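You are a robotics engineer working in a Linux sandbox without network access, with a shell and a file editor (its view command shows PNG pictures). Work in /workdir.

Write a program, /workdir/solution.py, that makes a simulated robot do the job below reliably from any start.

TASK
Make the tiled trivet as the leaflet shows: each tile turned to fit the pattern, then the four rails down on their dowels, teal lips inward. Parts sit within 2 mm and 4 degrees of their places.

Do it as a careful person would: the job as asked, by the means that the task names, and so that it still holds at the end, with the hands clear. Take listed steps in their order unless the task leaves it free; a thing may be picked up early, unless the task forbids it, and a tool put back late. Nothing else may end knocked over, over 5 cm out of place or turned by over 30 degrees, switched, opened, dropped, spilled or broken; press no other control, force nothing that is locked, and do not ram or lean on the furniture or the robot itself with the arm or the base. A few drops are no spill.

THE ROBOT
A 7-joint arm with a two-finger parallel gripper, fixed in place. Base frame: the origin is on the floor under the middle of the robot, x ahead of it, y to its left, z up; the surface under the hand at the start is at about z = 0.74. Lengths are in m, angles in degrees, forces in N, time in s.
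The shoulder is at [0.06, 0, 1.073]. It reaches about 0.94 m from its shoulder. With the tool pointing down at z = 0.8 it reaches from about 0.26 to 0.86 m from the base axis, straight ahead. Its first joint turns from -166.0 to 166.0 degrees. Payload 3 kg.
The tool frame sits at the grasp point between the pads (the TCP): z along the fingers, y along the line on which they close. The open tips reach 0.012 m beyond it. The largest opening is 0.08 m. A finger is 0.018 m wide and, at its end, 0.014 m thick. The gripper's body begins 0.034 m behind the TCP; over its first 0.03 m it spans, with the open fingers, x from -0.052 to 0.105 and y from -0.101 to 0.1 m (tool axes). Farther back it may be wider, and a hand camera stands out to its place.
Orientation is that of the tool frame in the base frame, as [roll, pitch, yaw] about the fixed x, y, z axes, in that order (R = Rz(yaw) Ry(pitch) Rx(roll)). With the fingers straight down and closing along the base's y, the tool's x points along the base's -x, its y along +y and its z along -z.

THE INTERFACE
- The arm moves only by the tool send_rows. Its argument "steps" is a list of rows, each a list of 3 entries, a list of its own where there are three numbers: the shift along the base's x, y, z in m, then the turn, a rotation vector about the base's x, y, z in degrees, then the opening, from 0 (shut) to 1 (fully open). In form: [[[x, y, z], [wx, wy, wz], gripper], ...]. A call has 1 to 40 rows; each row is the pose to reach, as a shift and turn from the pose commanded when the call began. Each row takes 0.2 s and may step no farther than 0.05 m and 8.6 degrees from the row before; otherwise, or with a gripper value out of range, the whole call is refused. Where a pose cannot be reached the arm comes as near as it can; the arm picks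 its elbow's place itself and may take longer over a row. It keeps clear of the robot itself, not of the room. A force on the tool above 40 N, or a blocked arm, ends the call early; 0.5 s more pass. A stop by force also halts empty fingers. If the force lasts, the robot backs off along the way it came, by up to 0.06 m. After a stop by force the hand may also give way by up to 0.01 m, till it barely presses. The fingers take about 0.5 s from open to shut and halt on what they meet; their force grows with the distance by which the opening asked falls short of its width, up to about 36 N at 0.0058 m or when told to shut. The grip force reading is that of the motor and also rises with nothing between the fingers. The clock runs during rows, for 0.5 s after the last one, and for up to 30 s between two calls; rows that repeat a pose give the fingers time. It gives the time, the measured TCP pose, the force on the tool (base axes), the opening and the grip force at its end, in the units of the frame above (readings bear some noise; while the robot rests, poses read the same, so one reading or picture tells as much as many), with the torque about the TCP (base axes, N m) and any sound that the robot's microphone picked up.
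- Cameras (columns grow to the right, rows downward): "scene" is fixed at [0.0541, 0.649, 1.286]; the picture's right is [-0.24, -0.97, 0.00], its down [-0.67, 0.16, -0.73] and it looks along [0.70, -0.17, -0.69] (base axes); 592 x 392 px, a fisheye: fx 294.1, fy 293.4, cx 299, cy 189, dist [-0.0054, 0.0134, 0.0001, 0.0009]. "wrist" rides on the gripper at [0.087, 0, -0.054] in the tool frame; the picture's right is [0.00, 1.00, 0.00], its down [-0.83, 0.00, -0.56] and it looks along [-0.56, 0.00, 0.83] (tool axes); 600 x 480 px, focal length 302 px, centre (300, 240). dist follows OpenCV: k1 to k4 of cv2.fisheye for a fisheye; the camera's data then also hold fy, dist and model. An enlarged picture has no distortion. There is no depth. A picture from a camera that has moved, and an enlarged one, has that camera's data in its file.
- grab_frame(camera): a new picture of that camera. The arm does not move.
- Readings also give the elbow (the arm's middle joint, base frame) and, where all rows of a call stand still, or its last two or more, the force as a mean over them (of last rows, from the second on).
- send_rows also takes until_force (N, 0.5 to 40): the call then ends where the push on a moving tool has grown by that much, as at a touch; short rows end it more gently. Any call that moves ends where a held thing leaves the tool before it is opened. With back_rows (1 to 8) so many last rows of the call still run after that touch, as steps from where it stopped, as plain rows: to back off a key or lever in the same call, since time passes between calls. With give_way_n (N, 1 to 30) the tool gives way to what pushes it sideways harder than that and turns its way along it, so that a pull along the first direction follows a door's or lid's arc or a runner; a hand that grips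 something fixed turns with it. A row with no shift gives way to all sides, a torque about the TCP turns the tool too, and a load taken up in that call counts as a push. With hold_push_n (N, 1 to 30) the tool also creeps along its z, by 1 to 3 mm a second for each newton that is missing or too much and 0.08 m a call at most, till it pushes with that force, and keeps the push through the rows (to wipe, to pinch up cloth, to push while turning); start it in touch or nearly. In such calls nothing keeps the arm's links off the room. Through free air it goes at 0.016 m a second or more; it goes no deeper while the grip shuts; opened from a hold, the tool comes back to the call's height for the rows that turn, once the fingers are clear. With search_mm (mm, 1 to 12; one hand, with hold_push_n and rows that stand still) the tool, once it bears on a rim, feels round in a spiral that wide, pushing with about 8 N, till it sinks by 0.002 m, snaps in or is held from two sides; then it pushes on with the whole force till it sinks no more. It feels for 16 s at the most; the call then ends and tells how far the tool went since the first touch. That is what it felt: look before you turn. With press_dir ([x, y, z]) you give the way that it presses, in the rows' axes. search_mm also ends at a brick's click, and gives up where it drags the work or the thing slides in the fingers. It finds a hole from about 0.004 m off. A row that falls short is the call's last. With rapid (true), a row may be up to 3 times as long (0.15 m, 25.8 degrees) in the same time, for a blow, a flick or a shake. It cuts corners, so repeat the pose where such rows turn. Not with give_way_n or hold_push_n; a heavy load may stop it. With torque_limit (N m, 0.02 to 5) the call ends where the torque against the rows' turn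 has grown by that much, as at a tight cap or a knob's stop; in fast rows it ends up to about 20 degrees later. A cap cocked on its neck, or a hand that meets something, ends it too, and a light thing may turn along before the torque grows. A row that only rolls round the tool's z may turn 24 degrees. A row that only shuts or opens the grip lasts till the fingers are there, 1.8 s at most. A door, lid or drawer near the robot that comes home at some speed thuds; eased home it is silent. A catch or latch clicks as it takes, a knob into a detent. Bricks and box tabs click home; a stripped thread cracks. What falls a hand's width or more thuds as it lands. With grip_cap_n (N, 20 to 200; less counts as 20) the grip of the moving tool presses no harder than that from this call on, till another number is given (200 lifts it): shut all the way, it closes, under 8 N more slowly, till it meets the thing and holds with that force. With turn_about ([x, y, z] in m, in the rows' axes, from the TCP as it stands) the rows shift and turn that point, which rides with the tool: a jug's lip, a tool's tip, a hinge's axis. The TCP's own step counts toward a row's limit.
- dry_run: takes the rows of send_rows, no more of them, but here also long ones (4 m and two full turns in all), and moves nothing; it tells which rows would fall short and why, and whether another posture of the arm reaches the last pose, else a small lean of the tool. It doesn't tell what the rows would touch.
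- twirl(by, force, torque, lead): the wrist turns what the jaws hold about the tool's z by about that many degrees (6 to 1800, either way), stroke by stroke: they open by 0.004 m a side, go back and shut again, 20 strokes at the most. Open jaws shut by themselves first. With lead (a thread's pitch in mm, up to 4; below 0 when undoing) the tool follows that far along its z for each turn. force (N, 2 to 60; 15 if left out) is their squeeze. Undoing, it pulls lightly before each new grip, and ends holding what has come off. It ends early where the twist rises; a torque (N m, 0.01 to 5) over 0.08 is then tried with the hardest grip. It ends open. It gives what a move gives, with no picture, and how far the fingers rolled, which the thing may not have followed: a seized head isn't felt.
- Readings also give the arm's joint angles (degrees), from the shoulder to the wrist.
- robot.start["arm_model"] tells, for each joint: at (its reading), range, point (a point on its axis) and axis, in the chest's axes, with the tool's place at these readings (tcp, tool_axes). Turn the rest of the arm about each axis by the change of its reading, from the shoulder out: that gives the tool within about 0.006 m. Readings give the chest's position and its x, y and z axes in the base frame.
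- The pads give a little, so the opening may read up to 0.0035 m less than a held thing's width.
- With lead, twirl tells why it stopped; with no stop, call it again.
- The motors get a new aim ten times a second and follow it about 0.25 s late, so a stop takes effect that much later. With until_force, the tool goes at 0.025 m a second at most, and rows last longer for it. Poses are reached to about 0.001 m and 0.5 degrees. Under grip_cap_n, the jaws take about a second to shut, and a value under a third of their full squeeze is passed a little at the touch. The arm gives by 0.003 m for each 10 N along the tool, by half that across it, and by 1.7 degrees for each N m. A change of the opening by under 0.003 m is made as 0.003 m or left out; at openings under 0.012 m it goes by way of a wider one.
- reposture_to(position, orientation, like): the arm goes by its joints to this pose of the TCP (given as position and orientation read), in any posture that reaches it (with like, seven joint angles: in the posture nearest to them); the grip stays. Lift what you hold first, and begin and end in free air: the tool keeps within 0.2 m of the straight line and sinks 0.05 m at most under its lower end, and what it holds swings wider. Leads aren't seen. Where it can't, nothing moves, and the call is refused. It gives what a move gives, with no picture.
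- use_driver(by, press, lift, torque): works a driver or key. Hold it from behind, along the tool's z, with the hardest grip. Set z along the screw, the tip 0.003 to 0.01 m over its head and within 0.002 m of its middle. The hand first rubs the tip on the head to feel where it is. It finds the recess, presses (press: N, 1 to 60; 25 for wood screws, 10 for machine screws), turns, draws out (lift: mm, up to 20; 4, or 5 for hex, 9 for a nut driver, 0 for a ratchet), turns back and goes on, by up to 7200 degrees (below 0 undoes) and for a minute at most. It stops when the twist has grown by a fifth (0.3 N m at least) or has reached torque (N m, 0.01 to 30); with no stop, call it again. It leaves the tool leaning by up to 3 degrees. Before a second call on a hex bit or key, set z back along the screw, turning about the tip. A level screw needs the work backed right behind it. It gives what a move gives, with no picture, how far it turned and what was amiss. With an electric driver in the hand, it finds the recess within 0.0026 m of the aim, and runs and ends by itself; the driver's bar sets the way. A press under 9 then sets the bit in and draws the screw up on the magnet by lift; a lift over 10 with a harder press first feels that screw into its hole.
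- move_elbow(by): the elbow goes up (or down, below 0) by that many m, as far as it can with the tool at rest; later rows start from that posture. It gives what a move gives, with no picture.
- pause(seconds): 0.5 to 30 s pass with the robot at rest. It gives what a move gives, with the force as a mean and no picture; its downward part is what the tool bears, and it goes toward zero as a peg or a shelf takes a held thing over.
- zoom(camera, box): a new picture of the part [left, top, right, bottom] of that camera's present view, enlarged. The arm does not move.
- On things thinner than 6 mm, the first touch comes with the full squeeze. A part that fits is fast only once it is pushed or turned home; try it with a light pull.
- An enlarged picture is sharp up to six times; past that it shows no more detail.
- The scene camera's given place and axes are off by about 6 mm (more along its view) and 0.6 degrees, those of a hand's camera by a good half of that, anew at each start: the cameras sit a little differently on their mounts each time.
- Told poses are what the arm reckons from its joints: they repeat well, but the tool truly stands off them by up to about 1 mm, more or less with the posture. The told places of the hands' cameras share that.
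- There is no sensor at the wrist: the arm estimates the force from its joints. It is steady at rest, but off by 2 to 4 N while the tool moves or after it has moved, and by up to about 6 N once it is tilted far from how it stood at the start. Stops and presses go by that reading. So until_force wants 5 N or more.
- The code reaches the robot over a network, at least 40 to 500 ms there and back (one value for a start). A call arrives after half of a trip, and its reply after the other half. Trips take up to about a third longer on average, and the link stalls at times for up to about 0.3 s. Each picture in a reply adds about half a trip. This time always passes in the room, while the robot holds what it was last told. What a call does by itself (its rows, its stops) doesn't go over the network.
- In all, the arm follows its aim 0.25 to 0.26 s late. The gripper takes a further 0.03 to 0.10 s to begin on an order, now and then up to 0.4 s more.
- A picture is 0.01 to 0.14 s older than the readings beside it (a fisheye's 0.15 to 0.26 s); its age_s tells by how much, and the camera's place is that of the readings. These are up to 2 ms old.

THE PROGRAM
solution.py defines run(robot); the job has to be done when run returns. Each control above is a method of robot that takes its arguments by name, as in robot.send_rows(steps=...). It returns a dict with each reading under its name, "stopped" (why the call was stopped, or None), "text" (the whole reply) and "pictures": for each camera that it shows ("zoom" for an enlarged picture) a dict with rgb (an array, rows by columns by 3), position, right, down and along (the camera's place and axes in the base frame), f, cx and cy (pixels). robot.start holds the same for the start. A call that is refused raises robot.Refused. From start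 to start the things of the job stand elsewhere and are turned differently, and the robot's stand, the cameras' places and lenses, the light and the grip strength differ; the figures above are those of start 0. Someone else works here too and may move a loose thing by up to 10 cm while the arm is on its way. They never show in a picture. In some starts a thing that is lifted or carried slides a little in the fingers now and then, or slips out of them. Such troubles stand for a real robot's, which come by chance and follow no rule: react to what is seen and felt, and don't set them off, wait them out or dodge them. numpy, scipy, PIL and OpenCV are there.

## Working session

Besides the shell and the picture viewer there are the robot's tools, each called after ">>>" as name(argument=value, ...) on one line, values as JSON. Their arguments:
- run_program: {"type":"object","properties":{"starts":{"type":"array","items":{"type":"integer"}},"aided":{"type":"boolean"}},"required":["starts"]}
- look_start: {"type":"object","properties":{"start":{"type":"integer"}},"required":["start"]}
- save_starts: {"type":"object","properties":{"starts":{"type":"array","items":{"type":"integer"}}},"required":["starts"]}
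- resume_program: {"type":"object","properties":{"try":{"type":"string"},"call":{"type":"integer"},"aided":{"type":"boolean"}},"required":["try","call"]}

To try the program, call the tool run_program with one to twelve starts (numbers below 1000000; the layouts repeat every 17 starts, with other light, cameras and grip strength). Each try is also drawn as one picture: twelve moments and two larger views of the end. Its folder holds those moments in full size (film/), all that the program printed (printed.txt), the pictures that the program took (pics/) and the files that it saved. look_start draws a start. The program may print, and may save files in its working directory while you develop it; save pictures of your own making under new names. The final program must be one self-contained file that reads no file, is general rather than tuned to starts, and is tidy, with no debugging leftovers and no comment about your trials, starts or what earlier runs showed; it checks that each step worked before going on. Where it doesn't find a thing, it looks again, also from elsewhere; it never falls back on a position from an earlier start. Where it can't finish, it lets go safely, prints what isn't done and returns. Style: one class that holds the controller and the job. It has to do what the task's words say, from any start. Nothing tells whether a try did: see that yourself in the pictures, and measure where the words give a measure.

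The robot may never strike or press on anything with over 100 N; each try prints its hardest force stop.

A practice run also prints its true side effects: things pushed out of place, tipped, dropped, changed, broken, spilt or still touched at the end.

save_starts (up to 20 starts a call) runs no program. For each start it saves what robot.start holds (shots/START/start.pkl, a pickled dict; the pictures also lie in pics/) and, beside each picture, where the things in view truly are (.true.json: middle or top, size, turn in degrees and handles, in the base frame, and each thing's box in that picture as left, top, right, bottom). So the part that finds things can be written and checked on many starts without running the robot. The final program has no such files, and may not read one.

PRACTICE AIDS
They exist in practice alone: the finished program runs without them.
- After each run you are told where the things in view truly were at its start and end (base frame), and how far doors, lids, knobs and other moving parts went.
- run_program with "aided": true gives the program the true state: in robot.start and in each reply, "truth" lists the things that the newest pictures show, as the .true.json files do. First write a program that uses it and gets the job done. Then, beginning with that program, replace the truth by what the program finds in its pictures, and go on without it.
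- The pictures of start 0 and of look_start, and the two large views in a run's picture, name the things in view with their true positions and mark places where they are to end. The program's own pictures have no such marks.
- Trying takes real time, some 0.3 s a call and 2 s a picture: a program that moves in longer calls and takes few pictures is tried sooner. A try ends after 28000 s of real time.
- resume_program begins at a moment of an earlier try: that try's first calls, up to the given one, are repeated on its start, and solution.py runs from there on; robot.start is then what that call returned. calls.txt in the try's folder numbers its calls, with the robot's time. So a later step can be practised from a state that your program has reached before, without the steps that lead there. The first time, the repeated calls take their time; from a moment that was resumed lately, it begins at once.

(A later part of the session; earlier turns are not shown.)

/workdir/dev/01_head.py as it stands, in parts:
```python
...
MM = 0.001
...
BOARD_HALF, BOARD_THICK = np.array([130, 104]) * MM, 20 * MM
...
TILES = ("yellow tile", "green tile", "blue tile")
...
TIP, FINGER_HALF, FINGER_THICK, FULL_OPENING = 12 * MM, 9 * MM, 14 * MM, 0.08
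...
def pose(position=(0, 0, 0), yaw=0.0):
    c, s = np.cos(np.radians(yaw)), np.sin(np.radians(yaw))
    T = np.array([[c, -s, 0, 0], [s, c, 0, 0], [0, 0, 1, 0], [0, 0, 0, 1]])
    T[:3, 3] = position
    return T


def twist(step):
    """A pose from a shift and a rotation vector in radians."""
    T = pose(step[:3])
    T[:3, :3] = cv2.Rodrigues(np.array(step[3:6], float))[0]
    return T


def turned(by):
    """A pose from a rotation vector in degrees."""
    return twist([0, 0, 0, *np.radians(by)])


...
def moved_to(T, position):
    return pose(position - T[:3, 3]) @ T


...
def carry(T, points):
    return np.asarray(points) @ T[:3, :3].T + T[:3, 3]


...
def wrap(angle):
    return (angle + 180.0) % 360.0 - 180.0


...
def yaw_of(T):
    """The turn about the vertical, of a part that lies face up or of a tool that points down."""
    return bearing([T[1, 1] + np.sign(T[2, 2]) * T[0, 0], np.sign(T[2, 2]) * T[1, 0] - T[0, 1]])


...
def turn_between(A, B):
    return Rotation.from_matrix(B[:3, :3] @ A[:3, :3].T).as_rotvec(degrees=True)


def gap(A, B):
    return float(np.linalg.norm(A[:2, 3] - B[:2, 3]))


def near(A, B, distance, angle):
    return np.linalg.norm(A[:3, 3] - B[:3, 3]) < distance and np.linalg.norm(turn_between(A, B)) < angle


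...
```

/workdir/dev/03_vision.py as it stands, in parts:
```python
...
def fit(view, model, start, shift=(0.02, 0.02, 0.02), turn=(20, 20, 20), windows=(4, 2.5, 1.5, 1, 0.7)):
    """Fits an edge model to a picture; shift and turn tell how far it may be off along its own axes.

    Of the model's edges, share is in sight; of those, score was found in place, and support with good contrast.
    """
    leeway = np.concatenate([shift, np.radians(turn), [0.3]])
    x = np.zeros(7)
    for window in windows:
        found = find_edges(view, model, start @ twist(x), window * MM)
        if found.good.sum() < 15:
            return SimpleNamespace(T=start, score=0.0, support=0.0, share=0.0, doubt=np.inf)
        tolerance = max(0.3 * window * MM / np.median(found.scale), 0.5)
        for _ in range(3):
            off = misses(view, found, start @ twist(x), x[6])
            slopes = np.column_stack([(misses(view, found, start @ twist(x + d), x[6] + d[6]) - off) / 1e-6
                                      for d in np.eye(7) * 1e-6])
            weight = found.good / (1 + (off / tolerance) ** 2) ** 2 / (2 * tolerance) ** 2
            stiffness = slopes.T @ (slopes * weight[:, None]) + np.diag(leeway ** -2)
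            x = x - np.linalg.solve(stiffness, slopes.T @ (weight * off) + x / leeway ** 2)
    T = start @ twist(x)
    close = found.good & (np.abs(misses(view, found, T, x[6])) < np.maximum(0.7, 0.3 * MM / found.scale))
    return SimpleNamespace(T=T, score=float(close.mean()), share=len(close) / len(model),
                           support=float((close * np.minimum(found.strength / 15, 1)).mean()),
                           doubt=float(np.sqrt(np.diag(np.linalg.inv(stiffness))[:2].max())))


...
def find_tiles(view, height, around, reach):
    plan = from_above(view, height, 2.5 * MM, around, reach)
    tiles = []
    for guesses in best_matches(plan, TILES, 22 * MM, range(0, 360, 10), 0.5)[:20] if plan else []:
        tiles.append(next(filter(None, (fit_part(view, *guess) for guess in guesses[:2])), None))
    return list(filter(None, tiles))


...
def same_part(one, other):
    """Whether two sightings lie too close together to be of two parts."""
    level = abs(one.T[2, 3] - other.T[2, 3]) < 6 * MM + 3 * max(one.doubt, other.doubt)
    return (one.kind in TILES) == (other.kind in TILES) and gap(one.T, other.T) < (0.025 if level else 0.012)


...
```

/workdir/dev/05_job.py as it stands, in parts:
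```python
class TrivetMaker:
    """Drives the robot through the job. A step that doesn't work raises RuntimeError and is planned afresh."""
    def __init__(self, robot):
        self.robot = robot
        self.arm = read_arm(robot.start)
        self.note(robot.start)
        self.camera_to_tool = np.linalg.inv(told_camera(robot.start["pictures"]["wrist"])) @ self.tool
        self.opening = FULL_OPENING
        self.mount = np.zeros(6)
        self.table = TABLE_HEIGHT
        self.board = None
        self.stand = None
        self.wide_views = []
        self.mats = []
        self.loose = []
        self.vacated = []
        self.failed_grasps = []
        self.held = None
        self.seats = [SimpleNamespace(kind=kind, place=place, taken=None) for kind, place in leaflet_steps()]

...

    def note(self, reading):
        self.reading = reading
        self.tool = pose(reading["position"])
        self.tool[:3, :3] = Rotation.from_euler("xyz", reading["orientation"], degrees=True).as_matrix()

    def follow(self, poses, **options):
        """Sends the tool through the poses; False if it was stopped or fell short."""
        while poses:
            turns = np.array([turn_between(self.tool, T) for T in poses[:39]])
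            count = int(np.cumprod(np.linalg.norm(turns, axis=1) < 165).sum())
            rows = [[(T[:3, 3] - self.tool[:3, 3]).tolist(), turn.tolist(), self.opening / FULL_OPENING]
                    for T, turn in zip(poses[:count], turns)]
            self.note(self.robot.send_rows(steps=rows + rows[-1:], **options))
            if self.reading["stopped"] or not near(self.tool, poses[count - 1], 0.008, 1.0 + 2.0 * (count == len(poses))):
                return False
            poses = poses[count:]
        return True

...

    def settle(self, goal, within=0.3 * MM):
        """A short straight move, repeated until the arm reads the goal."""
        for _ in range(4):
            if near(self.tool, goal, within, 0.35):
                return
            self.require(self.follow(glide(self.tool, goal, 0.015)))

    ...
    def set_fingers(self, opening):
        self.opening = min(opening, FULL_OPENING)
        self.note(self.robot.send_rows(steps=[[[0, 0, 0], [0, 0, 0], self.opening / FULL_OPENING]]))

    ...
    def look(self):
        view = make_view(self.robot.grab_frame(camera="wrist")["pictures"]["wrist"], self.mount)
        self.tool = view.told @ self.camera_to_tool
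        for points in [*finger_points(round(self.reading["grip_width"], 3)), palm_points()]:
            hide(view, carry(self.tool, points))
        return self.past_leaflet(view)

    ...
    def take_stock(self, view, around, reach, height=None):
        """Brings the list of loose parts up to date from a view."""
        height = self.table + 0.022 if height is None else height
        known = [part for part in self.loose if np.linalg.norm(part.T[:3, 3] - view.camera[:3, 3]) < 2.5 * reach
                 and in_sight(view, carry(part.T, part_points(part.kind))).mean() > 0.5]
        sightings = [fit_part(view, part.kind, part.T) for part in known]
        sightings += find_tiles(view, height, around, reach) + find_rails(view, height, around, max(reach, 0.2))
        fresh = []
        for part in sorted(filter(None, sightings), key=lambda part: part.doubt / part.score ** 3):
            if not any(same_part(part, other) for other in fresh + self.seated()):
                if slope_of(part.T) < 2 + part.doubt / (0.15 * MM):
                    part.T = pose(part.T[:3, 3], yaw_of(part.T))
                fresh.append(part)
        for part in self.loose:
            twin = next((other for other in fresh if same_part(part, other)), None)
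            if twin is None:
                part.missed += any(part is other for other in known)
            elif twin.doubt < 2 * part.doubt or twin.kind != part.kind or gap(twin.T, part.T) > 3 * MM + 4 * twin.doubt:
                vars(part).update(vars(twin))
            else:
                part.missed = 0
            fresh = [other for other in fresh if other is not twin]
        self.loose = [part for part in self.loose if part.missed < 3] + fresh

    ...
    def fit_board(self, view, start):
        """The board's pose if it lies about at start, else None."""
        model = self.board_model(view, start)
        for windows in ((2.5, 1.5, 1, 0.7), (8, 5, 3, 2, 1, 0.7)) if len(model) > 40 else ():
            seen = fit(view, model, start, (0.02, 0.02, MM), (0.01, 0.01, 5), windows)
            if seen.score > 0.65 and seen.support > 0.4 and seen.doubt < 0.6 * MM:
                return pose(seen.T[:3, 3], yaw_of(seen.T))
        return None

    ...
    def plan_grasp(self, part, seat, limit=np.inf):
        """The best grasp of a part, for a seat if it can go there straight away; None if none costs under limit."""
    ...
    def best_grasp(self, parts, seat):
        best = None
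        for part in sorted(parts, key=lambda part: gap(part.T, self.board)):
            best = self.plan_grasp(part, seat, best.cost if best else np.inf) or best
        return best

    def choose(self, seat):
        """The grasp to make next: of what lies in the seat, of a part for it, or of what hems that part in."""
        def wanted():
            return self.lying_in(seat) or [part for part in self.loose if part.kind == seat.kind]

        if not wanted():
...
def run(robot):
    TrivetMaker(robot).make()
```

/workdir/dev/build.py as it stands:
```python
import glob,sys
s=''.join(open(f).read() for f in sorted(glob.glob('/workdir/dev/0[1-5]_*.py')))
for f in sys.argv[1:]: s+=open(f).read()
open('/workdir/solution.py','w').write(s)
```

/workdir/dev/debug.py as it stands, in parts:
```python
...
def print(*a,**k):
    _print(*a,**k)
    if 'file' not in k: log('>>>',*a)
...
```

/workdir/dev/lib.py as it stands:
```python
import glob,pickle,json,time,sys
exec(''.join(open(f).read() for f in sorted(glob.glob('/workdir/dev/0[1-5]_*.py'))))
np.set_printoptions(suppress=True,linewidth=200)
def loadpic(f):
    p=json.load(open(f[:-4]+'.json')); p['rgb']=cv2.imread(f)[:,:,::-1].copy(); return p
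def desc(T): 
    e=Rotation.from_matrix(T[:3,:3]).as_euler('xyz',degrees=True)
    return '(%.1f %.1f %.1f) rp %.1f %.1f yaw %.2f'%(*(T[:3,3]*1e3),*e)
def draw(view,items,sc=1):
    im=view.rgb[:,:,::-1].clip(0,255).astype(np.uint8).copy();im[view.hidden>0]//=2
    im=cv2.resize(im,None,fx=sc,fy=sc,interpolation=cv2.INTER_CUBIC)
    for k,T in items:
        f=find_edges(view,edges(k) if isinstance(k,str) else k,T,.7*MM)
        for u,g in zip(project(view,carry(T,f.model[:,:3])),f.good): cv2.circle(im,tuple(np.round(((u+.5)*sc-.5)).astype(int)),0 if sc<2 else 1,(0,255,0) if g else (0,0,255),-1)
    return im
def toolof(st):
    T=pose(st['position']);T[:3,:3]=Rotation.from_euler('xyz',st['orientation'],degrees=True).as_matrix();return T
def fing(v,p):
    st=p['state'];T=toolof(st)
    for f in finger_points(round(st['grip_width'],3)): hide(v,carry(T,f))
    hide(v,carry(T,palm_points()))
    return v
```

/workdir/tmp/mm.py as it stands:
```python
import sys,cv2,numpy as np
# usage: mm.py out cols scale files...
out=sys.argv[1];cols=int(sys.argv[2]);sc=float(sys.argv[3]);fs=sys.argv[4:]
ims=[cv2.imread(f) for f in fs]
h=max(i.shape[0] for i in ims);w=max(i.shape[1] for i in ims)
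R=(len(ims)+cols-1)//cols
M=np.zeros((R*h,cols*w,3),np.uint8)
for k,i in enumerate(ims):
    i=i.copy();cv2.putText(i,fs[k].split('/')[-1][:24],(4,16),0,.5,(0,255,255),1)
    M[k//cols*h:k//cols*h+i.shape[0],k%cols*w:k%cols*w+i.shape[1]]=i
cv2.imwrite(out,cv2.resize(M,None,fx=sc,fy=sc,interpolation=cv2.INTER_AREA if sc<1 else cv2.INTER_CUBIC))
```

```bash
cd /workdir && head -120 runs/011_start13/log.txt | cut -c1-330
```

```text
   #1 t2 send_rows n8 d[  0.    0.  244.1] w[0. 0. 0.] g1.00  -> [ 413.9 -252.7 1250.2] q[ 11 -28 -35 115 -16  89 -21] F[1.8, 1.5, -2.7] w0.0801  
   #2 t5 send_rows n9 d[-71.2 -30.2  -0.2] w[  4.7  11.4 -44.8] g1.00  -> [ 342.9 -282.7 1249.6] q[ -2 -25 -34 111 -11 102  12] F[-0.3, 3.1, -0.4] w0.0801  
   #3 grab_frame
   #4 t7 send_rows n9 d[117.  282.6   0.7] w[ 0.1  0.1 44.8] g1.00  -> [ 460.3    0.3 1250.6] q[ 17 -20 -14 111  -4 101   4] F[0.6, 2.2, -2.1] w0.0801  
   #5 grab_frame
   #6 t10 send_rows n9 d[-117.5  282.6   -0.7] w[-0.2  0.  45. ] g1.00  -> [ 342.5  283.1 1249.7] q[ 37 -20   7 111   2 101  -2] F[0.9, 0.8, -1.8] w0.0801  
   #7 grab_frame
survey ('(701.2 80.7 760.4 | -0.0 0.0 90.20)', '(440.8 -276.2 740.0 | 0.0 0.0 0.20)') cpu 7.0
   #8 t20 send_rows n15 d[ 288.8 -292.  -334.7] w[ 20.6 -17.9   7.2] g0.00  -> [631.8  -9.8 915.3] q[ 20  15 -23 127  33  34 -80] F[-1.3, 3.8, -2.3] w0.0000  
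   #9 grab_frame
find_board (True, '(699.9 80.1 759.5 | 0.0 -0.0 90.44)') cpu 1.6
   #10 t23 send_rows n4 d[ 38.8  52.1 -10.6] w[-12.    9.1   0. ] g0.00  -> [670.   43.2 904.6] q[ 29  25 -26 113  15  45 -59] F[2.2, 1.4, -1.2] w0.0000  
   #11 grab_frame
   #12 t27 send_rows n13 d[66.9  7.7  0. ] w[ 0.  -0.  89.7] g0.00  -> [737.2  50.3 904. ] q[  14   34  -11   96    8   51 -142] F[1.3, 2.7, -1.5] w0.0000  
   #13 grab_frame
   #14 t32 send_rows n23 d[-68.5  53.7   0.5] w[  -0.3    0.3 -164.7] g0.00  -> [669.  104.1 905.3] q[ 47  30 -41 111  26  48  15] F[1.2, 1.2, -1.3] w0.0000  
   #15 t33 send_rows n3 d[-6.5  5.1 -0.6] w[ -0.1   0.1 -15.1] g0.00  -> [662.3 109.  904.4] q[ 50  31 -43 112  28  48  30] F[0.9, 1.9, 1.3] w0.0000  
   #16 grab_frame
   #17 t35 send_rows n3 d[ 35.3 -27.1 -66. ] w[-0.2 -0.2 -0.1] g0.00  -> [697.2  81.5 838.5] q[ 41  42 -37 104  34  46  25] F[1.1, 1.7, -1.6] w0.0000  
   #18 grab_frame
   #19 t38 send_rows n14 d[ 1.1 -3.6  0.1] w[ 0.4 -0.  90.3] g0.00  -> [698.6  78.4 838.2] q[ 27  37 -21 105  19  42 -58] F[0.7, 2.6, -2.9] w0.0000  
   #20 grab_frame
calibrate [-0.54  2.1  -1.45] [0.2  0.08 0.48] (699.6 80.5 760.4 | 0.0 0.0 89.81) 0.4252561329746416
   #21 t40 send_rows n4 d[  0.7 -24.1 -54. ] w[-0.2 -0.2  0. ] g0.00  -> [699.6  53.9 784.8] q[ 23  42 -19 104  21  36 -61] F[-1.0, 3.1, -0.4] w0.0000  
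   #22 t43 send_rows n12 d[ -0.1   0.6 -20.4] w[0.1 0.2 0.1] g0.00 {'until_force': 7} -> [699.4  54.7 772. ] q[ 22  44 -18 104  22  35 -61] F[-0.4, 3.1, -0.7] w0.0000 stopped in row 10: the force on the tool changed by as much as was asked; the commanded pose now lies on the r 
   #23 t44 send_rows n2 d[ 0.1 -0.2 30.4] w[0.1 0.2 0.1] g0.00  -> [699.3  54.6 802.4] q[ 23  40 -19 105  20  38 -61] F[1.0, 3.0, -0.9] w0.0000  
calibrate_camera (array([-0.54,  1.85, -1.09]), array([0.2 , 0.08, 0.48]), '(699.6 80.5 760.0 | 0.0 0.0 89.81)') cpu 2.6
take_stock (12, []) cpu 6.2
take_stock (16, []) cpu 7.8
take_stock (16, []) cpu 8.5
   #24 t71 send_rows n11 d[-74.8 331.5 160.7] w[-10.9  10.8 -17.9] g0.00  -> [624.2 386.2 962.9] q[ 48  42 -20  72  12  83  -6] F[2.0, 0.7, -1.7] w0.0000  
   #25 grab_frame
take_stock (16, []) cpu 4.4
   #26 t80 send_rows n17 d[ -36.3 -606.3   10.9] w[  0.4  -0.1 -10.2] g0.00  -> [ 588.2 -221.1  974. ] q[ 20  21 -44 110   4  64 -49] F[0.3, 2.3, 0.5] w0.0000  
   #27 grab_frame
take_stock (16, []) cpu 3.0
find_parts ('(440.6 -274.9 740.0 | 0.0 0.0 0.02)', 'bl(492.8 -204.6 760.2 | 0.0 0.0 2.13) d0.45 m0; bl(570.0 -94.9 759.6 | 0.0 0.0 164.77) d1.75 m0; bl(492.6 -282.5 759.9 | 0.0 0.0 -178.02) d0.32 m0; gr(492.9 -125.7 757.7 | 0.0 0.0 -2.02) d1.20 m0; bl(566.7 -215.8 759.6 | 0.0 0.0 -1.51) d0.41 m0; gr(649.6 -204.8 757.1 | 0.0 0.0 
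choose ('yellow tile', '(569.4 -282.3 767.0 | 0.0 0.0 87.64)', 'grip', '(0.0 0.0 7.3 | y-90 s0)', 'cost 0.5 swing 0') cpu 0.1
   #28 t85 send_rows n7 d[ -18.9  -61.4 -161.8] w[  2.7 -14.9 -26.5] g0.70  -> [ 568.7 -281.9  811.8] q[  5  36 -34 118  34  36 -49] F[2.9, 0.8, 0.0] w0.0559  
   #29 grab_frame
take_stock (16, []) cpu 1.5
   #30 t90 send_rows n14 d[ 1.3 -0.8 -6. ] w[-0.1  0.2 90.2] g0.70  -> [ 571.1 -282.4  806.2] q[ -11   32  -17  119   17   31 -129] F[-0.4, 0.4, -1.6] w0.0559  
   #31 grab_frame
take_stock (16, []) cpu 1.7
   #32 t93 send_rows n3 d[ -0.3  -1.2 -26.5] w[ 0.   0.3 -0.1] g0.70  -> [ 569.9 -284.   779.3] q[ -13   35  -16  118   18   29 -129] F[0.4, 1.4, -1.7] w0.0559  
   #33 t95 send_rows n7 d[  0.9   0.6 -11.9] w[-0.  -0.1  0.1] g0.70 {'until_force': 7} -> [ 571.5 -283.1  767.3] q[ -13   37  -15  117   19   28 -130] F[1.0, 2.8, -0.4] w0.0559  
   #34 t97 send_rows n1 d[0. 0. 0.] w[0 0 0] g0.00  -> [ 571.5 -283.1  767.3] q[ -13   37  -15  117   19   28 -130] F[0.9, 2.8, -0.4] w0.0468  
take ('(570.8 -283.4 760.1 | 0.0 0.0 87.85)', 'grip', '(0.4 -0.6 7.2 | 179.9 0.0 -179.95)') cpu 3.4
   #35 t101 send_rows n13 d[128.7 338.   31.9] w[0. 0. 2.] g0.00  -> [700.3  54.  799.4] q[ 17  40 -13 105  13  37 -94] F[0.5, 2.7, -1.5] w0.0468  
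   #36 grab_frame
measure_grip (True, '(0.4 -0.2 7.3 | 179.9 0.1 180.00)') cpu 0.1
   boardfit score 0.92 support 0.90 n 142 doubt 0.07
measure_board (True, '(699.8 80.3 759.8 | 0.0 0.0 89.85)') cpu 0.0
take_stock (15, []) cpu 0.3
   #37 t103 send_rows n2 d[-0.6  0.4 -9.2] w[ 0.2 -0.2 -0.2] g0.00  -> [699.8  55.3 790. ] q[ 17  40 -12 105  14  36 -93] F[1.5, 1.0, -2.8] w0.0468  
   #38 t104 send_rows n2 d[ 0.1 -0.5  0.1] w[-0.   0.4  0.3] g0.00  -> [699.7  54.9 790.5] q[ 16  40 -12 105  14  36 -94] F[1.4, 0.6, -1.9] w0.0468  
   #39 t105 send_rows n2 d[ 0.2 -0.1 -0.4] w[-0.2 -0.1 -0.3] g0.00  -> [699.4  55.1 789.5] q[ 17  41 -12 104  13  36 -93] F[0.9, 1.0, -1.4] w0.0468  
   #40 t106 send_rows n2 d[ 0.5 -0.3  0.6] w[ 0.3 -0.2  0.2] g0.00  -> [700.6  54.7 790.4] q[ 16  40 -12 105  14  36 -94] F[1.8, 1.2, -2.5] w0.0468  
   #41 grab_frame
measure_grip (True, '(0.5 -0.2 7.3 | 179.9 0.1 179.99)') cpu 0.1
   boardfit score 0.92 support 0.91 n 128 doubt 0.07
measure_board (True, '(699.7 80.2 759.8 | 0.0 0.0 89.83)') cpu 0.0
   #42 t107 send_rows n2 d[-1.  -0.2 -7.4] w[-0.2  0.3 -0.2] g0.00  -> [699.4  54.4 782.5] q[ 17  42 -12 104  14  36 -93] F[-0.4, 1.3, -1.6] w0.0468  
   #43 t108 send_rows n2 d[0.4 0.3 0.6] w[ 0.2 -0.1  0.2] g0.00  -> [699.5  54.7 783.5] q[ 17  41 -12 104  14  36 -93] F[-1.2, 2.4, -2.8] w0.0468  
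   #44 t109 send_rows n2 d[ 0.3  0.  -0.4] w[ 0.2 -0.1  0.2] g0.00  -> [699.9  54.6 783.1] q[ 16  41 -12 104  14  36 -94] F[0.7, 1.7, -2.1] w0.0468  
   #45 t110 send_rows n2 d[-0.1  0.1  0. ] w[-0.3  0.1 -0.3] g0.00  -> [699.9  54.8 783. ] q[ 17  42 -12 104  14  36 -93] F[0.0, 1.5, -0.2] w0.0468  
   #46 t111 send_rows n3 d[-0.1 -0.1 -3.4] w[ 0.2 -0.1  0.2] g0.00 {'until_force': 7} -> [699.9  54.7 780.2] q[ 17  42 -13 105  15  35 -94] F[1.5, 1.2, -1.3] w0.0468  
release at (-0.1 -0.1 3.1 | -0.4 0.4 0.38)
   #47 t112 send_rows n1 d[0. 0. 0.] w[0 0 0] g0.69  -> [699.9  54.6 780.2] q[ 17  42 -12 105  15  35 -95] F[-0.5, 1.2, -2.6] w0.0549  
   #48 t114 send_rows n3 d[-0.1  0.1 37.4] w[-0.1  0.5 -0.4] g0.69  -> [700.   54.8 817. ] q[ 18  38 -14 105  13  39 -93] F[0.9, 1.6, 0.1] w0.0549  
   #49 grab_frame
   boardfit score 0.91 support 0.87 n 204 doubt 0.08
measure_board (True, '(699.9 80.5 759.9 | 0.0 0.0 89.78)') cpu 0.0
sits_well (True, '(-0.8 -0.0 1.5 | 0.3 -0.0 -0.05)') cpu 0.0
>>> yellow tile: in place
choose ('yellow tile', '(648.2 -283.9 760.5 | 0.0 0.0 177.54)', 'grip', '(0.0 0.0 7.3 | y180 s0)', 'cost 0.9 swing 0') cpu 0.1
   #50 t117 send_rows n14 d[ -52.  -339.2  -11.1] w[ -0.2  -0.2 -92.1] g0.70  -> [ 647.2 -284.9  806.1] q[  3  45 -32 101  33  44 -43] F[2.2, 3.8, -0.7] w0.0549  
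   #51 grab_frame
take_stock (15, []) cpu 1.0
   #52 t120 send_rows n3 d[  0.7   2.4 -26.4] w[-0.2 -0.1  0.2] g0.70  -> [ 648.8 -282.3  779.4] q[  2  48 -30 100  34  41 -44] F[-1.3, 4.6, -1.1] w0.0549  
   #53 t122 send_rows n7 d[ -0.3  -0.1 -11.4] w[0.2 0.1 0.2] g0.70 {'until_force': 7} -> [ 648.3 -282.2  768.6] q[  2  50 -30 100  36  40 -45] F[-0.7, 0.2, -1.1] w0.0549  
   #54 t123 send_rows n2 d[ 0.2 -0.2 -0.6] w[ 0.2  0.1 -0.4] g0.70  -> [ 648.1 -282.6  767.2] q[  2  50 -30 100  36  41 -45] F[-1.7, 0.3, -0.3] w0.0549  
   #55 t124 send_rows n2 d[0.4 0.2 0.8] w[-0.3  0.2  0.2] g0.70  -> [ 648.9 -282.1  768.6] q[  2  50 -30  99  36  41 -44] F[0.8, 1.9, 0.0] w0.0549  
   #56 t125 send_rows n2 d[-0.4 -0.3 -0.6] w[ 0.1 -0.4  0.2] g0.70  -> [ 648.7 -282.1  768.6] q[  2  50 -30 100  36  40 -45] F[1.3, 1.0, -0.7] w0.0549  
   #57 t126 send_rows n1 d[0. 0. 0.] w[0 0 0] g0.00  -> [ 648.7 -282.1  768.5] q[  2  50 -30 100  36  40 -45] F[1.4, 1.1, -0.8] w0.0468  
take ('(648.5 -282.4 760.7 | 0.0 0.0 177.77)', 'grip', '(-0.1 -0.3 7.8 | -179.8 0.1 -0.17)') cpu 1.2
   #58 t130 send_rows n16 d[ 51.1 388.8  31.3] w[-0.  0. 92.] g0.00  -> [698.   99.6 799.2] q[ 21  40 -12 104  13  38 -88] F[-1.3, 2.9, -0.1] w0.0000 stopped in row 15: the held thing left the tool; the commanded pose is now the measured one 
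>>> yellow tile: the yellow tile slipped out of the fingers
   #59 t131 send_rows n1 d[0. 0. 0.] w[0 0 0] g1.00  -> [698.  100.2 799.3] q[ 21  40 -12 104  13  38 -88] F[1.9, 2.2, -1.5] w0.0801  
   #60 t132 send_rows n2 d[0. 0. 0.] w[0. 0. 0.] g1.00  -> [698.  100.1 799.3] q[ 21  40 -12 104  13  38 -88] F[1.9, 2.2, -1.5] w0.0801  
   #61 t134 send_rows n7 d[  4.3 -27.4 170. ] w[-14.9  -1.1  10.7] g0.00  -> [702.2  72.  969.2] q[ 28  24 -21 103  -8  54 -85] F[0.6, 2.6, -0.6] w0.0000  
   #62 grab_frame
   boardfit score 0.73 support 0.66 n 381 doubt 0.11
measure_board (True, '(699.6 80.2 761.5 | 0.0 0.0 89.78)') cpu 0.0
take_stock (14, []) cpu 3.2
   #63 t141 send_rows n14 d[23.3 32.  -0.3] w[ 0.1 -0.2 89.9] g0.00  -> [725.8 104.5 968.9] q[   8   21    1  110    0   33 -180] F[0.9, 0.6, -3.8] w0.0000  
   #64 grab_frame
   boardfit score 0.70 support 0.67 n 381 doubt 0.16
measure_board (True, '(699.8 80.9 760.7 | 0.0 0.0 89.84)') cpu 0.0
take_stock (14, ['gr1']) cpu 3.3
   #65 t146 send_rows n3 d[  1.8 -20.6   0.3] w[-0.1  0.  -1.6] g0.00  -> [727.4  83.8 968.9] q[   7   21    0  110    0   33 -180] F[-1.2, 1.2, -0.6] w0.0000  
   #66 grab_frame
   boardfit score 0.69 support 0.67 n 380 doubt 0.15
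measure_board (True, '(699.8 80.8 760.8 | 0.0 0.0 89.81)') cpu 0.0
take_stock (14, []) cpu 3.2
   #67 t153 send_rows n19 d[-24.1 -30.9   0.3] w[ -0.1   0.1 -90.1] g0.00  -> [703.   52.6 969.7] q[ 26  24 -21 103  -8  54 -85] F[0.7, 1.3, -0.6] w0.0000  
   #68 grab_frame
   boardfit score 0.76 support 0.67 n 367 doubt 0.11
measure_board (True, '(700.0 80.1 761.5 | 0.0 0.0 89.76)') cpu 0.0
take_stock (14, []) cpu 2.8
   #69 t161 send_rows n19 d[-223.3 -324.2  280.1] w[   1.9   -3.2 -130. ] g0.00  -> [ 479.9 -271.1 1249.9] q[ 10  -2 -42  92  -1 102   1] F[1.0, 3.1, -0.9] w0.0000  
   #70 grab_frame
   boardfit score 0.74 support 0.71 n 287 doubt 0.56
measure_board (True, '(699.7 79.5 760.4 | 0.0 0.0 89.81)') cpu 0.0
take_stock (14, []) cpu 9.1
   #71 t173 send_rows n11 d[ 75.7 332.8   0.2] w[-0.1 -0.1 39.9] g0.00  -> [ 555.7   61.6 1249.3] q[ 26  -2 -19  92  -1 102   0] F[0.1, 1.6, -0.6] w0.0000  
   #72 grab_frame
   boardfit score 0.62 support 0.56 n 355 doubt 0.44
   boardfit score 0.62 support 0.57 n 355 doubt 0.44
measure_board (False, '(699.7 79.5 760.4 | 0.0 0.0 89.81)') cpu 0.1
```

View /workdir/runs/011_start13/film.png

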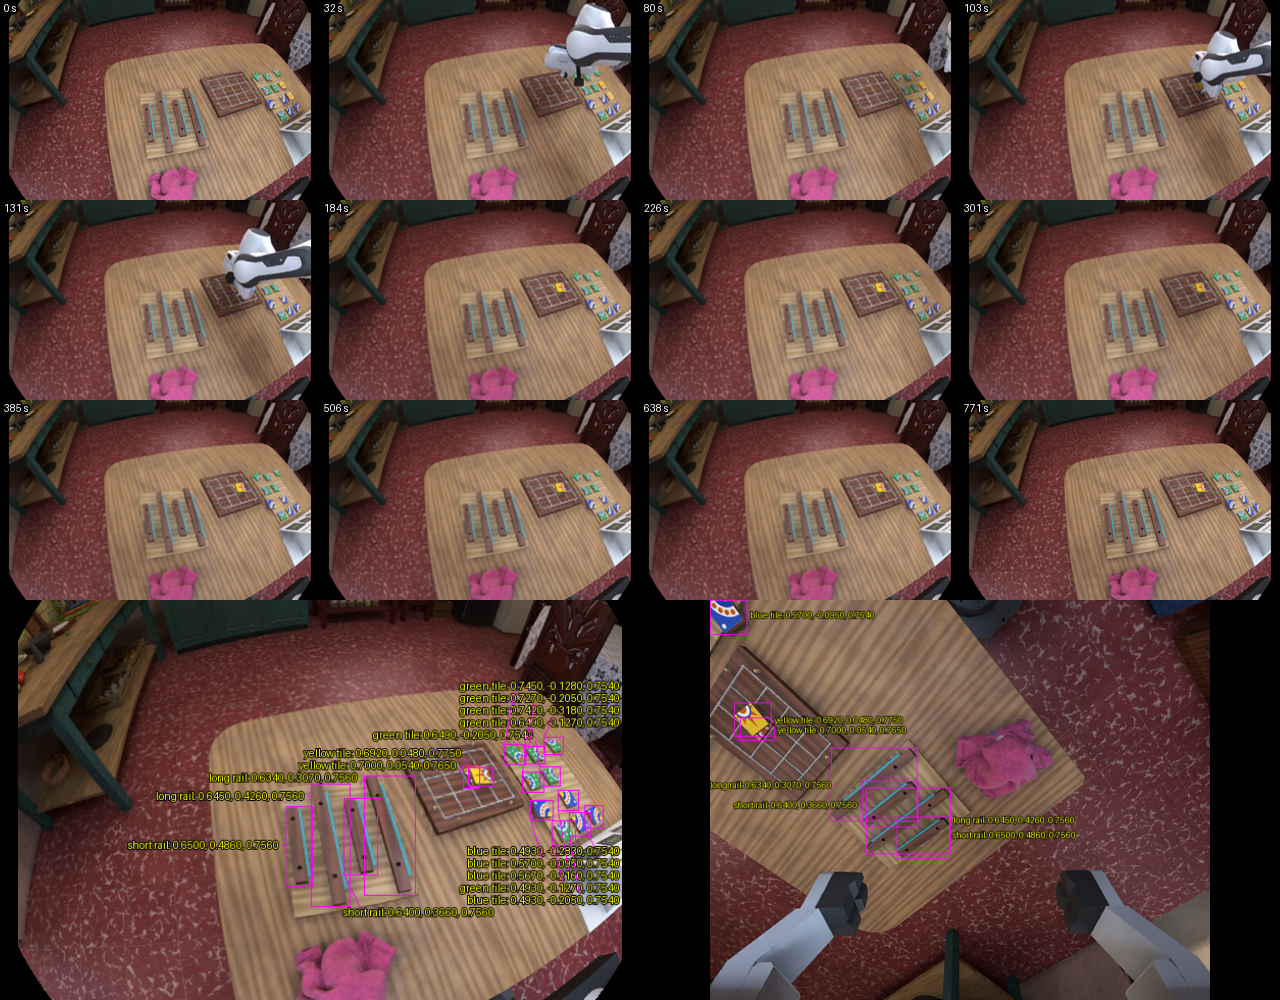

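```bash
cd /workdir && cat >> dev/lib.py <<'E'
def states(run):
    S=pickle.load(open('/workdir/runs/%s/states.pkl'%run,'rb'))
    return {s['n']:s for s in S}
def maker(run,n):
    s=states(run)[n];m=TrivetMaker.__new__(TrivetMaker);vars(m).update(pickle.loads(s['state']));m.reading=s['reading'];m.wide_views=[]
    p=loadpic('/workdir/runs/%s/pics/%03d_wrist.png'%(run,n))
    class R:
        def grab_frame(s,camera): return dict(pictures=dict(wrist=p))
    m.robot=R();return m,m.look()
E
cat > tmp/a1.py <<'E'
exec(open('/workdir/dev/lib.py').read())
S=states('011_start13')
for n,s in list(S.items())[:24]:
    st=pickle.loads(s['state']);T=toolof(s['reading']);D=np.linalg.inv(T)@st['tool']
    print(n,np.round(D[:3,3]*1e3,2),np.round(turn_between(np.eye(4),D),2), np.round((st['tool']-T)[:3,3]*1e3,2))
for n in (62,64,66,68):
    m,v=maker('011_start13',n)
    for t in find_tiles(v,.775,m.board[:3,3],.12): print(n,t.kind,desc(t.T),t.score,t.doubt)
print(S[41]['reading']['text'])
E
python tmp/a1.py; grep -n "stopped" runs/011_start13/log.txt | head -3 | cut -c1-400; grep -rhoa "the commanded pose[^\"]\{0,160\}" runs/00[45]*/log.pkl | sort | uniq -c | sort -rn | head
```

```text
3 [-0.1  -0.02  0.28] [ 0.05 -0.01 -0.05] [ 0.02 -0.05 -0.3 ]
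5 [ 0.1  -0.14 -0.04] [-0.06 -0.08 -0.  ] [-0.09 -0.14  0.06]
7 [-0.15 -0.22  0.36] [-0.11 -0.04 -0.02] [ 0.21 -0.11 -0.38]
9 [-0.35  0.07  0.14] [-0.07 -0.1   0.01] [ 0.17  0.34 -0.04]
11 [-0.34 -0.3  -0.04] [-0.11 -0.16  0.01] [0.44 0.08 0.03]
13 [-0.23 -0.28 -0.13] [ 0.01 -0.18  0.01] [-0.01  0.36  0.13]
16 [-0.27 -0.02  0.11] [ 0.05  0.04 -0.09] [ 0.2  -0.18 -0.11]
18 [0.13 0.11 0.32] [ 0.01 -0.02 -0.04] [-0.04  0.17 -0.32]
20 [-0.3  -0.06 -0.2 ] [-0.06 -0.06  0.02] [0.23 0.2  0.2 ]
25 [-0.12 -0.05  0.08] [-0.1  -0.04 -0.04] [ 0.11  0.01 -0.1 ]
27 [-0.23  0.1  -0.09] [-0.07 -0.01  0.04] [0.18 0.19 0.03]
29 [-0.49  0.03  0.11] [ 0.02  0.01 -0.04] [ 0.49  0.01 -0.11]
31 [-0.21 -0.02  0.33] [-0.11 -0.08 -0.01] [ 0.03  0.21 -0.33]
36 [-0.4  -0.17  0.06] [-0.03 -0.09  0.02] [ 0.16  0.4  -0.06]
41 [-0.22 -0.23 -0.15] [-0.06 -0.13  0.04] [0.23 0.22 0.15]
49 [-0.57 -0.16  0.15] [-0.08 -0.17  0.04] [ 0.16  0.57 -0.15]
51 [-0.61  0.11 -0.23] [-0.01  0.01 -0.04] [0.62 0.08 0.23]
62 [-0.29  0.03 -0.49] [-0.08 -0.17  0.01] [-0.09  0.4   0.4 ]
64 [-0.05 -0.1   0.02] [ 0.01 -0.16  0.03] [-0.06  0.09 -0.03]
66 [ 0.07 -0.08  0.04] [-0.   -0.18  0.03] [ 0.07  0.09 -0.02]
68 [-0.22 -0.22 -0.23] [-0.07 -0.14 -0.01] [0.18 0.3  0.16]
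70 [-0.4   0.22  0.05] [ 0.05 -0.05 -0.04] [ 0.44 -0.02 -0.14]
72 [-0.14 -0.1  -0.21] [-0.03 -0.03 -0.01] [ 0.19 -0.08  0.18]
74 [-0.43  0.01  0.11] [-0.12 -0.03  0.01] [ 0.26  0.29 -0.2 ]
62 yellow tile (699.9 53.7 771.3) rp 0.3 0.0 yaw 89.73 0.9598214285714286 0.00048770572846078205
25:   #22 t43 send_rows n12 d[ -0.1   0.6 -20.4] w[0.1 0.2 0.1] g0.00 {'until_force': 7} -> [699.4  54.7 772. ] q[ 22  44 -18 104  22  35 -61] F[-0.4, 3.1, -0.7] w0.0000 stopped in row 10: the force on the tool changed by as much as was asked; the commanded pose now lies on the r 
87:   #58 t130 send_rows n16 d[ 51.1 388.8  31.3] w[-0.  0. 92.] g0.00  -> [698.   99.6 799.2] q[ 21  40 -12 104  13  38 -88] F[-1.3, 2.9, -0.1] w0.0000 stopped in row 15: the held thing left the tool; the commanded pose is now the measured one Traceback (most recent call last):
  File "/workdir/tmp/a1.py", line 7, in <module>
    m,v=maker('011_start13',n)
        ~~~~~^^^^^^^^^^^^^^^^^
  File "<string>", line 28, in maker
  File "<string>", line 5, in loadpic
FileNotFoundError: [Errno 2] No such file or directory: '/workdir/runs/011_start13/pics/064_wrist.json'
```

```bash
cd /workdir && ls runs/011_start13/pics | tr '\n' ' '; ls runs/011_start13/film; python - <<'E'
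import pickle
S=pickle.load(open('runs/011_start13/states.pkl','rb'))
for s in S:
    if s['n'] in(41,): print(s['reading']['text'])
E
python tmp/mm.py tmp/o.png 2 1 runs/011_start13/pics/0{49,51,62,68}_wrist.png
```

```text
000_scene.json 000_scene.png 000_wrist.json 000_wrist.png 003_wrist.json 003_wrist.png 006_wrist.json 006_wrist.png 008_wrist.json 008_wrist.png 011_wrist.json 011_wrist.png 013_wrist.json 013_wrist.png 016_wrist.json 016_wrist.png 020_wrist.json 020_wrist.png 022_wrist.json 022_wrist.png 025_wrist.json 025_wrist.png 032_wrist.json 032_wrist.png 035_wrist.json 035_wrist.png 038_wrist.json 038_wrist.png 041_wrist.json 041_wrist.png 047_wrist.json 047_wrist.png 053_wrist.json 053_wrist.png 062_wrist.json 062_wrist.png 065_wrist.json 065_wrist.png 078_wrist.json 078_wrist.png 081_wrist.json 081_wrist.png 083_wrist.json 083_wrist.png 086_wrist.json 086_wrist.png 088_wrist.json 088_wrist.png 091_wrist.json 091_wrist.png 094_wrist.json 094_wrist.png 098_wrist.json 098_wrist.png 100_wrist.json 100_wrist.png 103_wrist.json 103_wrist.png 105_wrist.json 105_wrist.png 108_wrist.json 108_wrist.png 110_wrist.json 110_wrist.png 113_wrist.json 113_wrist.png 116_wrist.json 116_wrist.png 119_wrist.json 119_wrist.png 121_wrist.json 121_wrist.png 124_wrist.json 124_wrist.png 126_wrist.json 126_wrist.png 129_wrist.json 129_wrist.png 131_wrist.json 131_wrist.png 135_wrist.json 135_wrist.png 137_wrist.json 137_wrist.png 139_wrist.json 139_wrist.png 142_wrist.json 142_wrist.png 144_wrist.json 144_wrist.png 147_wrist.json 147_wrist.png 149_wrist.json 149_wrist.png 153_wrist.json 153_wrist.png 155_wrist.json 155_wrist.png 157_wrist.json 157_wrist.png 160_wrist.json 160_wrist.png 162_wrist.json 162_wrist.png 164_wrist.json 164_wrist.png 167_wrist.json 167_wrist.png 170_wrist.json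 170_wrist.png 172_wrist.json 172_wrist.png 175_wrist.json 175_wrist.png 177_wrist.json 177_wrist.png 179_wrist.json 179_wrist.png 181_wrist.json 181_wrist.png 184_wrist.json 184_wrist.png 187_wrist.json 187_wrist.png 189_wrist.json 189_wrist.png 192_wrist.json 192_wrist.png 194_wrist.json 194_wrist.png 196_wrist.json 196_wrist.png 198_wrist.json 198_wrist.png 201_wrist.json 201_wrist.png 204_wrist.json 204_wrist.png 206_wrist.json 206_wrist.png 208_wrist.json 208_wrist.png 211_wrist.json 211_wrist.png 213_wrist.json 213_wrist.png 215_wrist.json 215_wrist.png 217_wrist.json 217_wrist.png 221_wrist.json 221_wrist.png 223_wrist.json 223_wrist.png 225_wrist.json 225_wrist.png 227_wrist.json 227_wrist.png 229_wrist.json 229_wrist.png 232_wrist.json 232_wrist.png 234_wrist.json 234_wrist.png 237_wrist.json 237_wrist.png 239_wrist.json 239_wrist.png 242_wrist.json 242_wrist.png 244_wrist.json 244_wrist.png 246_wrist.json 246_wrist.png 248_wrist.json 248_wrist.png 251_wrist.json 251_wrist.png 00_0s.png
01_32s.png
02_80s.png
03_103s.png
04_131s.png
05_184s.png
06_226s.png
07_301s.png
08_385s.png
09_506s.png
10_638s.png
11_771s.png
time: 106.0
position: [0.7006, 0.0547, 0.7904]
orientation: [-179.7, 0.1, -89.9]
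ft_force: [1.8, 1.2, -2.5]
moment: [-0.11, 0.4, -0.15]
grip_width: 0.0468
gripper_force: 29.7
joint angles: [16.5, 40.5, -12.1, 104.9, 13.6, 35.7, -93.9]
elbow: [0.321, 0.0589, 1.261]
joints allow a turn about the tool's z of: [240.0, -150.0]
chest position: [-0.0001, -0.0001, 1.0732]
chest axes: [[1.0, 0.0, 0.0], [0.0, 1.0, 0.0], [0.0, 0.0, 1.0]][ WARN:0@0.018] global loadsave.cpp:275 findDecoder imread_('runs/011_start13/pics/049_wrist.png'): can't open/read file: check file path/integrity
[ WARN:0@0.018] global loadsave.cpp:275 findDecoder imread_('runs/011_start13/pics/051_wrist.png'): can't open/read file: check file path/integrity
[ WARN:0@0.035] global loadsave.cpp:275 findDecoder imread_('runs/011_start13/pics/068_wrist.png'): can't open/read file: check file path/integrity
Traceback (most recent call last):
  File "/workdir/tmp/mm.py", line 5, in <module>
    h=max(i.shape[0] for i in ims);w=max(i.shape[1] for i in ims)
  File "/workdir/tmp/mm.py", line 5, in <genexpr>
    h=max(i.shape[0] for i in ims);w=max(i.shape[1] for i in ims)
          ^^^^^^^
AttributeError: 'NoneType' object has no attribute 'shape'
```

```bash
cd /workdir && python - <<'E'
p='dev/lib.py';s=open(p).read()
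s=s.replace("p=loadpic('/workdir/runs/%s/pics/%03d_wrist.png'%(run,n))","p=loadpic(picof(run,n))")
s+='''def picof(run,n):
    ns=list(states(run));fs=sorted(glob.glob('/workdir/runs/%s/pics/*_wrist.png'%run),key=lambda f:int(f.split('/')[-1].split('_')[0]))
    return fs[len(fs)-len(ns)+ns.index(n)]
def show(run,ns,cols=2,sc=1):
    import subprocess
    subprocess.run(['python','/workdir/tmp/mm.py','/workdir/tmp/o.png',str(cols),str(sc)]+[picof(run,n) for n in ns])
'''
open(p,'w').write(s)
E
cat > tmp/a1.py <<'E'
exec(open('/workdir/dev/lib.py').read())
for n in (62,64,66,68):
    m,v=maker('011_start13',n)
    for t in find_tiles(v,.775,m.board[:3,3],.12): print(n,t.kind,desc(t.T),t.score,t.doubt)
show('011_start13',[41,49,62,64])
E
python tmp/a1.py
```

```text
62 yellow tile (691.5 48.3 783.2) rp -1.5 1.6 yaw -102.06 0.9508928571428571 0.00047872147071814327
64 yellow tile (693.3 50.0 785.1) rp 0.2 -0.7 yaw -101.79 0.9553571428571429 0.001569776860596539
66 yellow tile (693.6 49.9 785.8) rp 0.9 -1.6 yaw -101.72 0.9375 0.0015530606712582063
68 yellow tile (692.0 47.9 784.6) rp -0.1 1.9 yaw -102.19 0.9508928571428571 0.0007913577424374891
```

View /workdir/tmp/o.png

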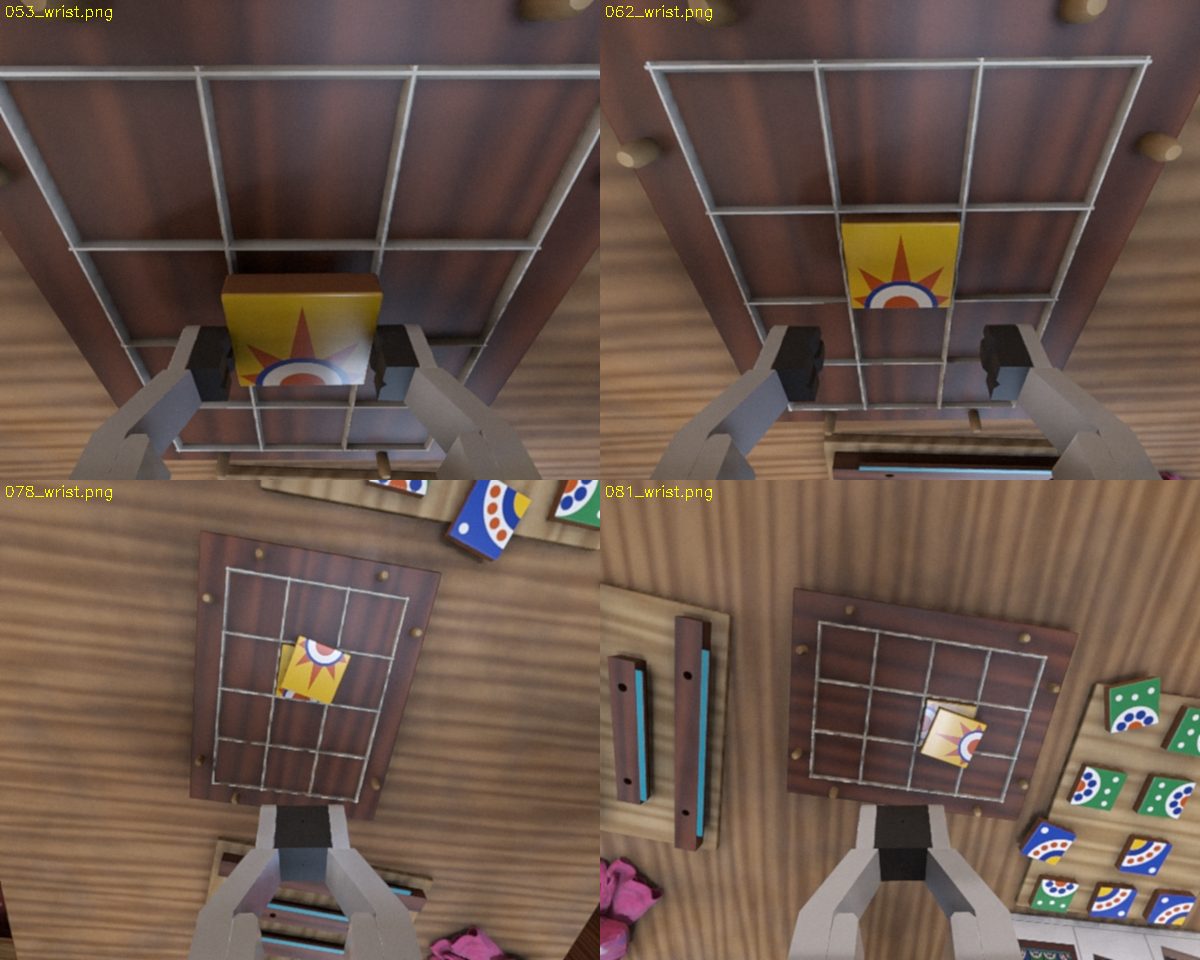

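```bash
cd /workdir && python - <<'E'
def sub(p,a,b,c=1):
    s=open(p).read();assert a in s,(p,a);open(p,'w').write(s.replace(a,b) if c==0 else s.replace(a,b,c))
V='dev/03_vision.py';J='dev/05_job.py';H='dev/01_head.py'
sub(V,'''    level = abs(one.T[2, 3] - other.T[2, 3]) < 6 * MM + 3 * max(one.doubt, other.doubt)
    return (one.kind in TILES) == (other.kind in TILES) and gap(one.T, other.T) < (0.025 if level else 0.012)
''','''    level = abs(one.T[2, 3] - other.T[2, 3]) < 4 * MM + 2 * max(one.doubt, other.doubt)
    alike = one.kind == other.kind and abs(wrap(yaw_of(one.T) - yaw_of(other.T))) < 6
    reach = 0.025 if level else 3 * MM + max(one.doubt, other.doubt) if alike else 0.0
    return (one.kind in TILES) == (other.kind in TILES) and gap(one.T, other.T) < reach
''')
sub(V,'''    Of the model's edges, share is in sight; of those, score was found in place, and support with good contrast.
''','''    Of the model's edges, share is in sight; of those, score was found in place, and support with good contrast.
    The place is uncertain by doubt.
''')
sub(V,'''np.diag(np.linalg.inv(stiffness))[:2].max())))''','''np.diag(np.linalg.inv(stiffness))[:3].max())))''')
sub(J,'''        self.note(robot.start)
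''','''        self.note(robot.start)
        self.aim = self.tool
''')
sub(J,'''    def note(self, reading):
        self.reading = reading
        self.tool = pose(reading["position"])
        self.tool[:3, :3] = Rotation.from_euler("xyz", reading["orientation"], degrees=True).as_matrix()
''','''    def note(self, reading, expected=None):
        self.reading = reading
        T = pose(reading["position"])
        T[:3, :3] = Rotation.from_euler("xyz", reading["orientation"], degrees=True).as_matrix()
        self.note_pose(T, expected)

    def note_pose(self, T, expected):
        """The arm scatters a little about its aim, from which the next rows count; so small misses count by half."""
        self.tool = self.aim = T
        if expected is not None and near(T, expected, 1.2 * MM, 0.8):
            self.aim = moved_to(turned(turn_between(T, expected) / 2) @ T, (T + expected)[:3, 3] / 2)
''')
sub(J,'''            turns = np.array([turn_between(self.tool, T) for T in poses[:39]])''','''            turns = np.array([turn_between(self.aim, T) for T in poses[:39]])''')
sub(J,'''(T[:3, 3] - self.tool[:3, 3]).tolist()''','''(T[:3, 3] - self.aim[:3, 3]).tolist()''')
sub(J,'''            self.note(self.robot.send_rows(steps=rows + rows[-1:], **options))
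''','''            self.note(self.robot.send_rows(steps=rows + rows[-1:], **options), poses[count - 1])
''')
sub(J,'''self.opening / FULL_OPENING]]))''','''self.opening / FULL_OPENING]]), self.aim)''')
sub(J,'''        self.tool = view.told @ self.camera_to_tool
''','''        self.note_pose(view.told @ self.camera_to_tool, self.aim)
''')
sub(J,'''    def settle(self, goal, within=0.3 * MM):
        """A short straight move, repeated until the arm reads the goal."""
        for _ in range(4):
            if near(self.tool, goal, within, 0.35):''','''    def settle(self, goal, within=0.4 * MM):
        """A short straight move, repeated until the arm reads the goal."""
        for _ in range(3):
            if near(self.aim, goal, within, 0.3):''')
sub(J,'''        self.aim = self.tool
''','')
sub(J,'''        for part in sorted(parts, key=lambda part: gap(part.T, self.board)):
            best = self.plan_grasp(part, seat, best.cost if best else np.inf) or best
        return best
''','''        for part in sorted(parts, key=lambda part: gap(part.T, self.board)):
            best = self.plan_grasp(part, seat, best.cost if best else np.inf) or best
            if best and self.lies_on_board(best.part):
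                break
        return best

    def lies_on_board(self, part):
        return (np.abs(carry(np.linalg.inv(self.board), part.T[:3, 3])[:2]) < BOARD_HALF + 0.015).all()
''')
sub(J,"seen.doubt < 0.6 * MM","seen.doubt < 0.9 * MM")
sub(J,"part.doubt / (0.15 * MM)","part.doubt / (0.25 * MM)")
E
python dev/build.py dev/debug.py; cat > tmp/a1.py <<'E'
exec(open('/workdir/dev/lib.py').read())
for n in (3,25,27,29,31,51,62,64):
    m,v=maker('011_start13',n)
    if n==3: v.camera=v.told@twist(maker('011_start13',25)[0].mount)
    for t in find_tiles(v,.76,None,.4): print(n,t.kind,desc(t.T),'%.2f doubt %.2f dist %.0f'%(t.score,t.doubt*1e3,np.linalg.norm(t.T[:3,3]-v.camera[:3,3])*1e3))
E
python tmp/a1.py
```

```text
Traceback (most recent call last):
  File "/workdir/tmp/a1.py", line 3, in <module>
    m,v=maker('011_start13',n)
        ~~~~~^^^^^^^^^^^^^^^^^
  File "<string>", line 31, in maker
  File "<string>", line 1026, in look
AttributeError: 'TrivetMaker' object has no attribute 'aim'. Did you mean: 'arm'?
```

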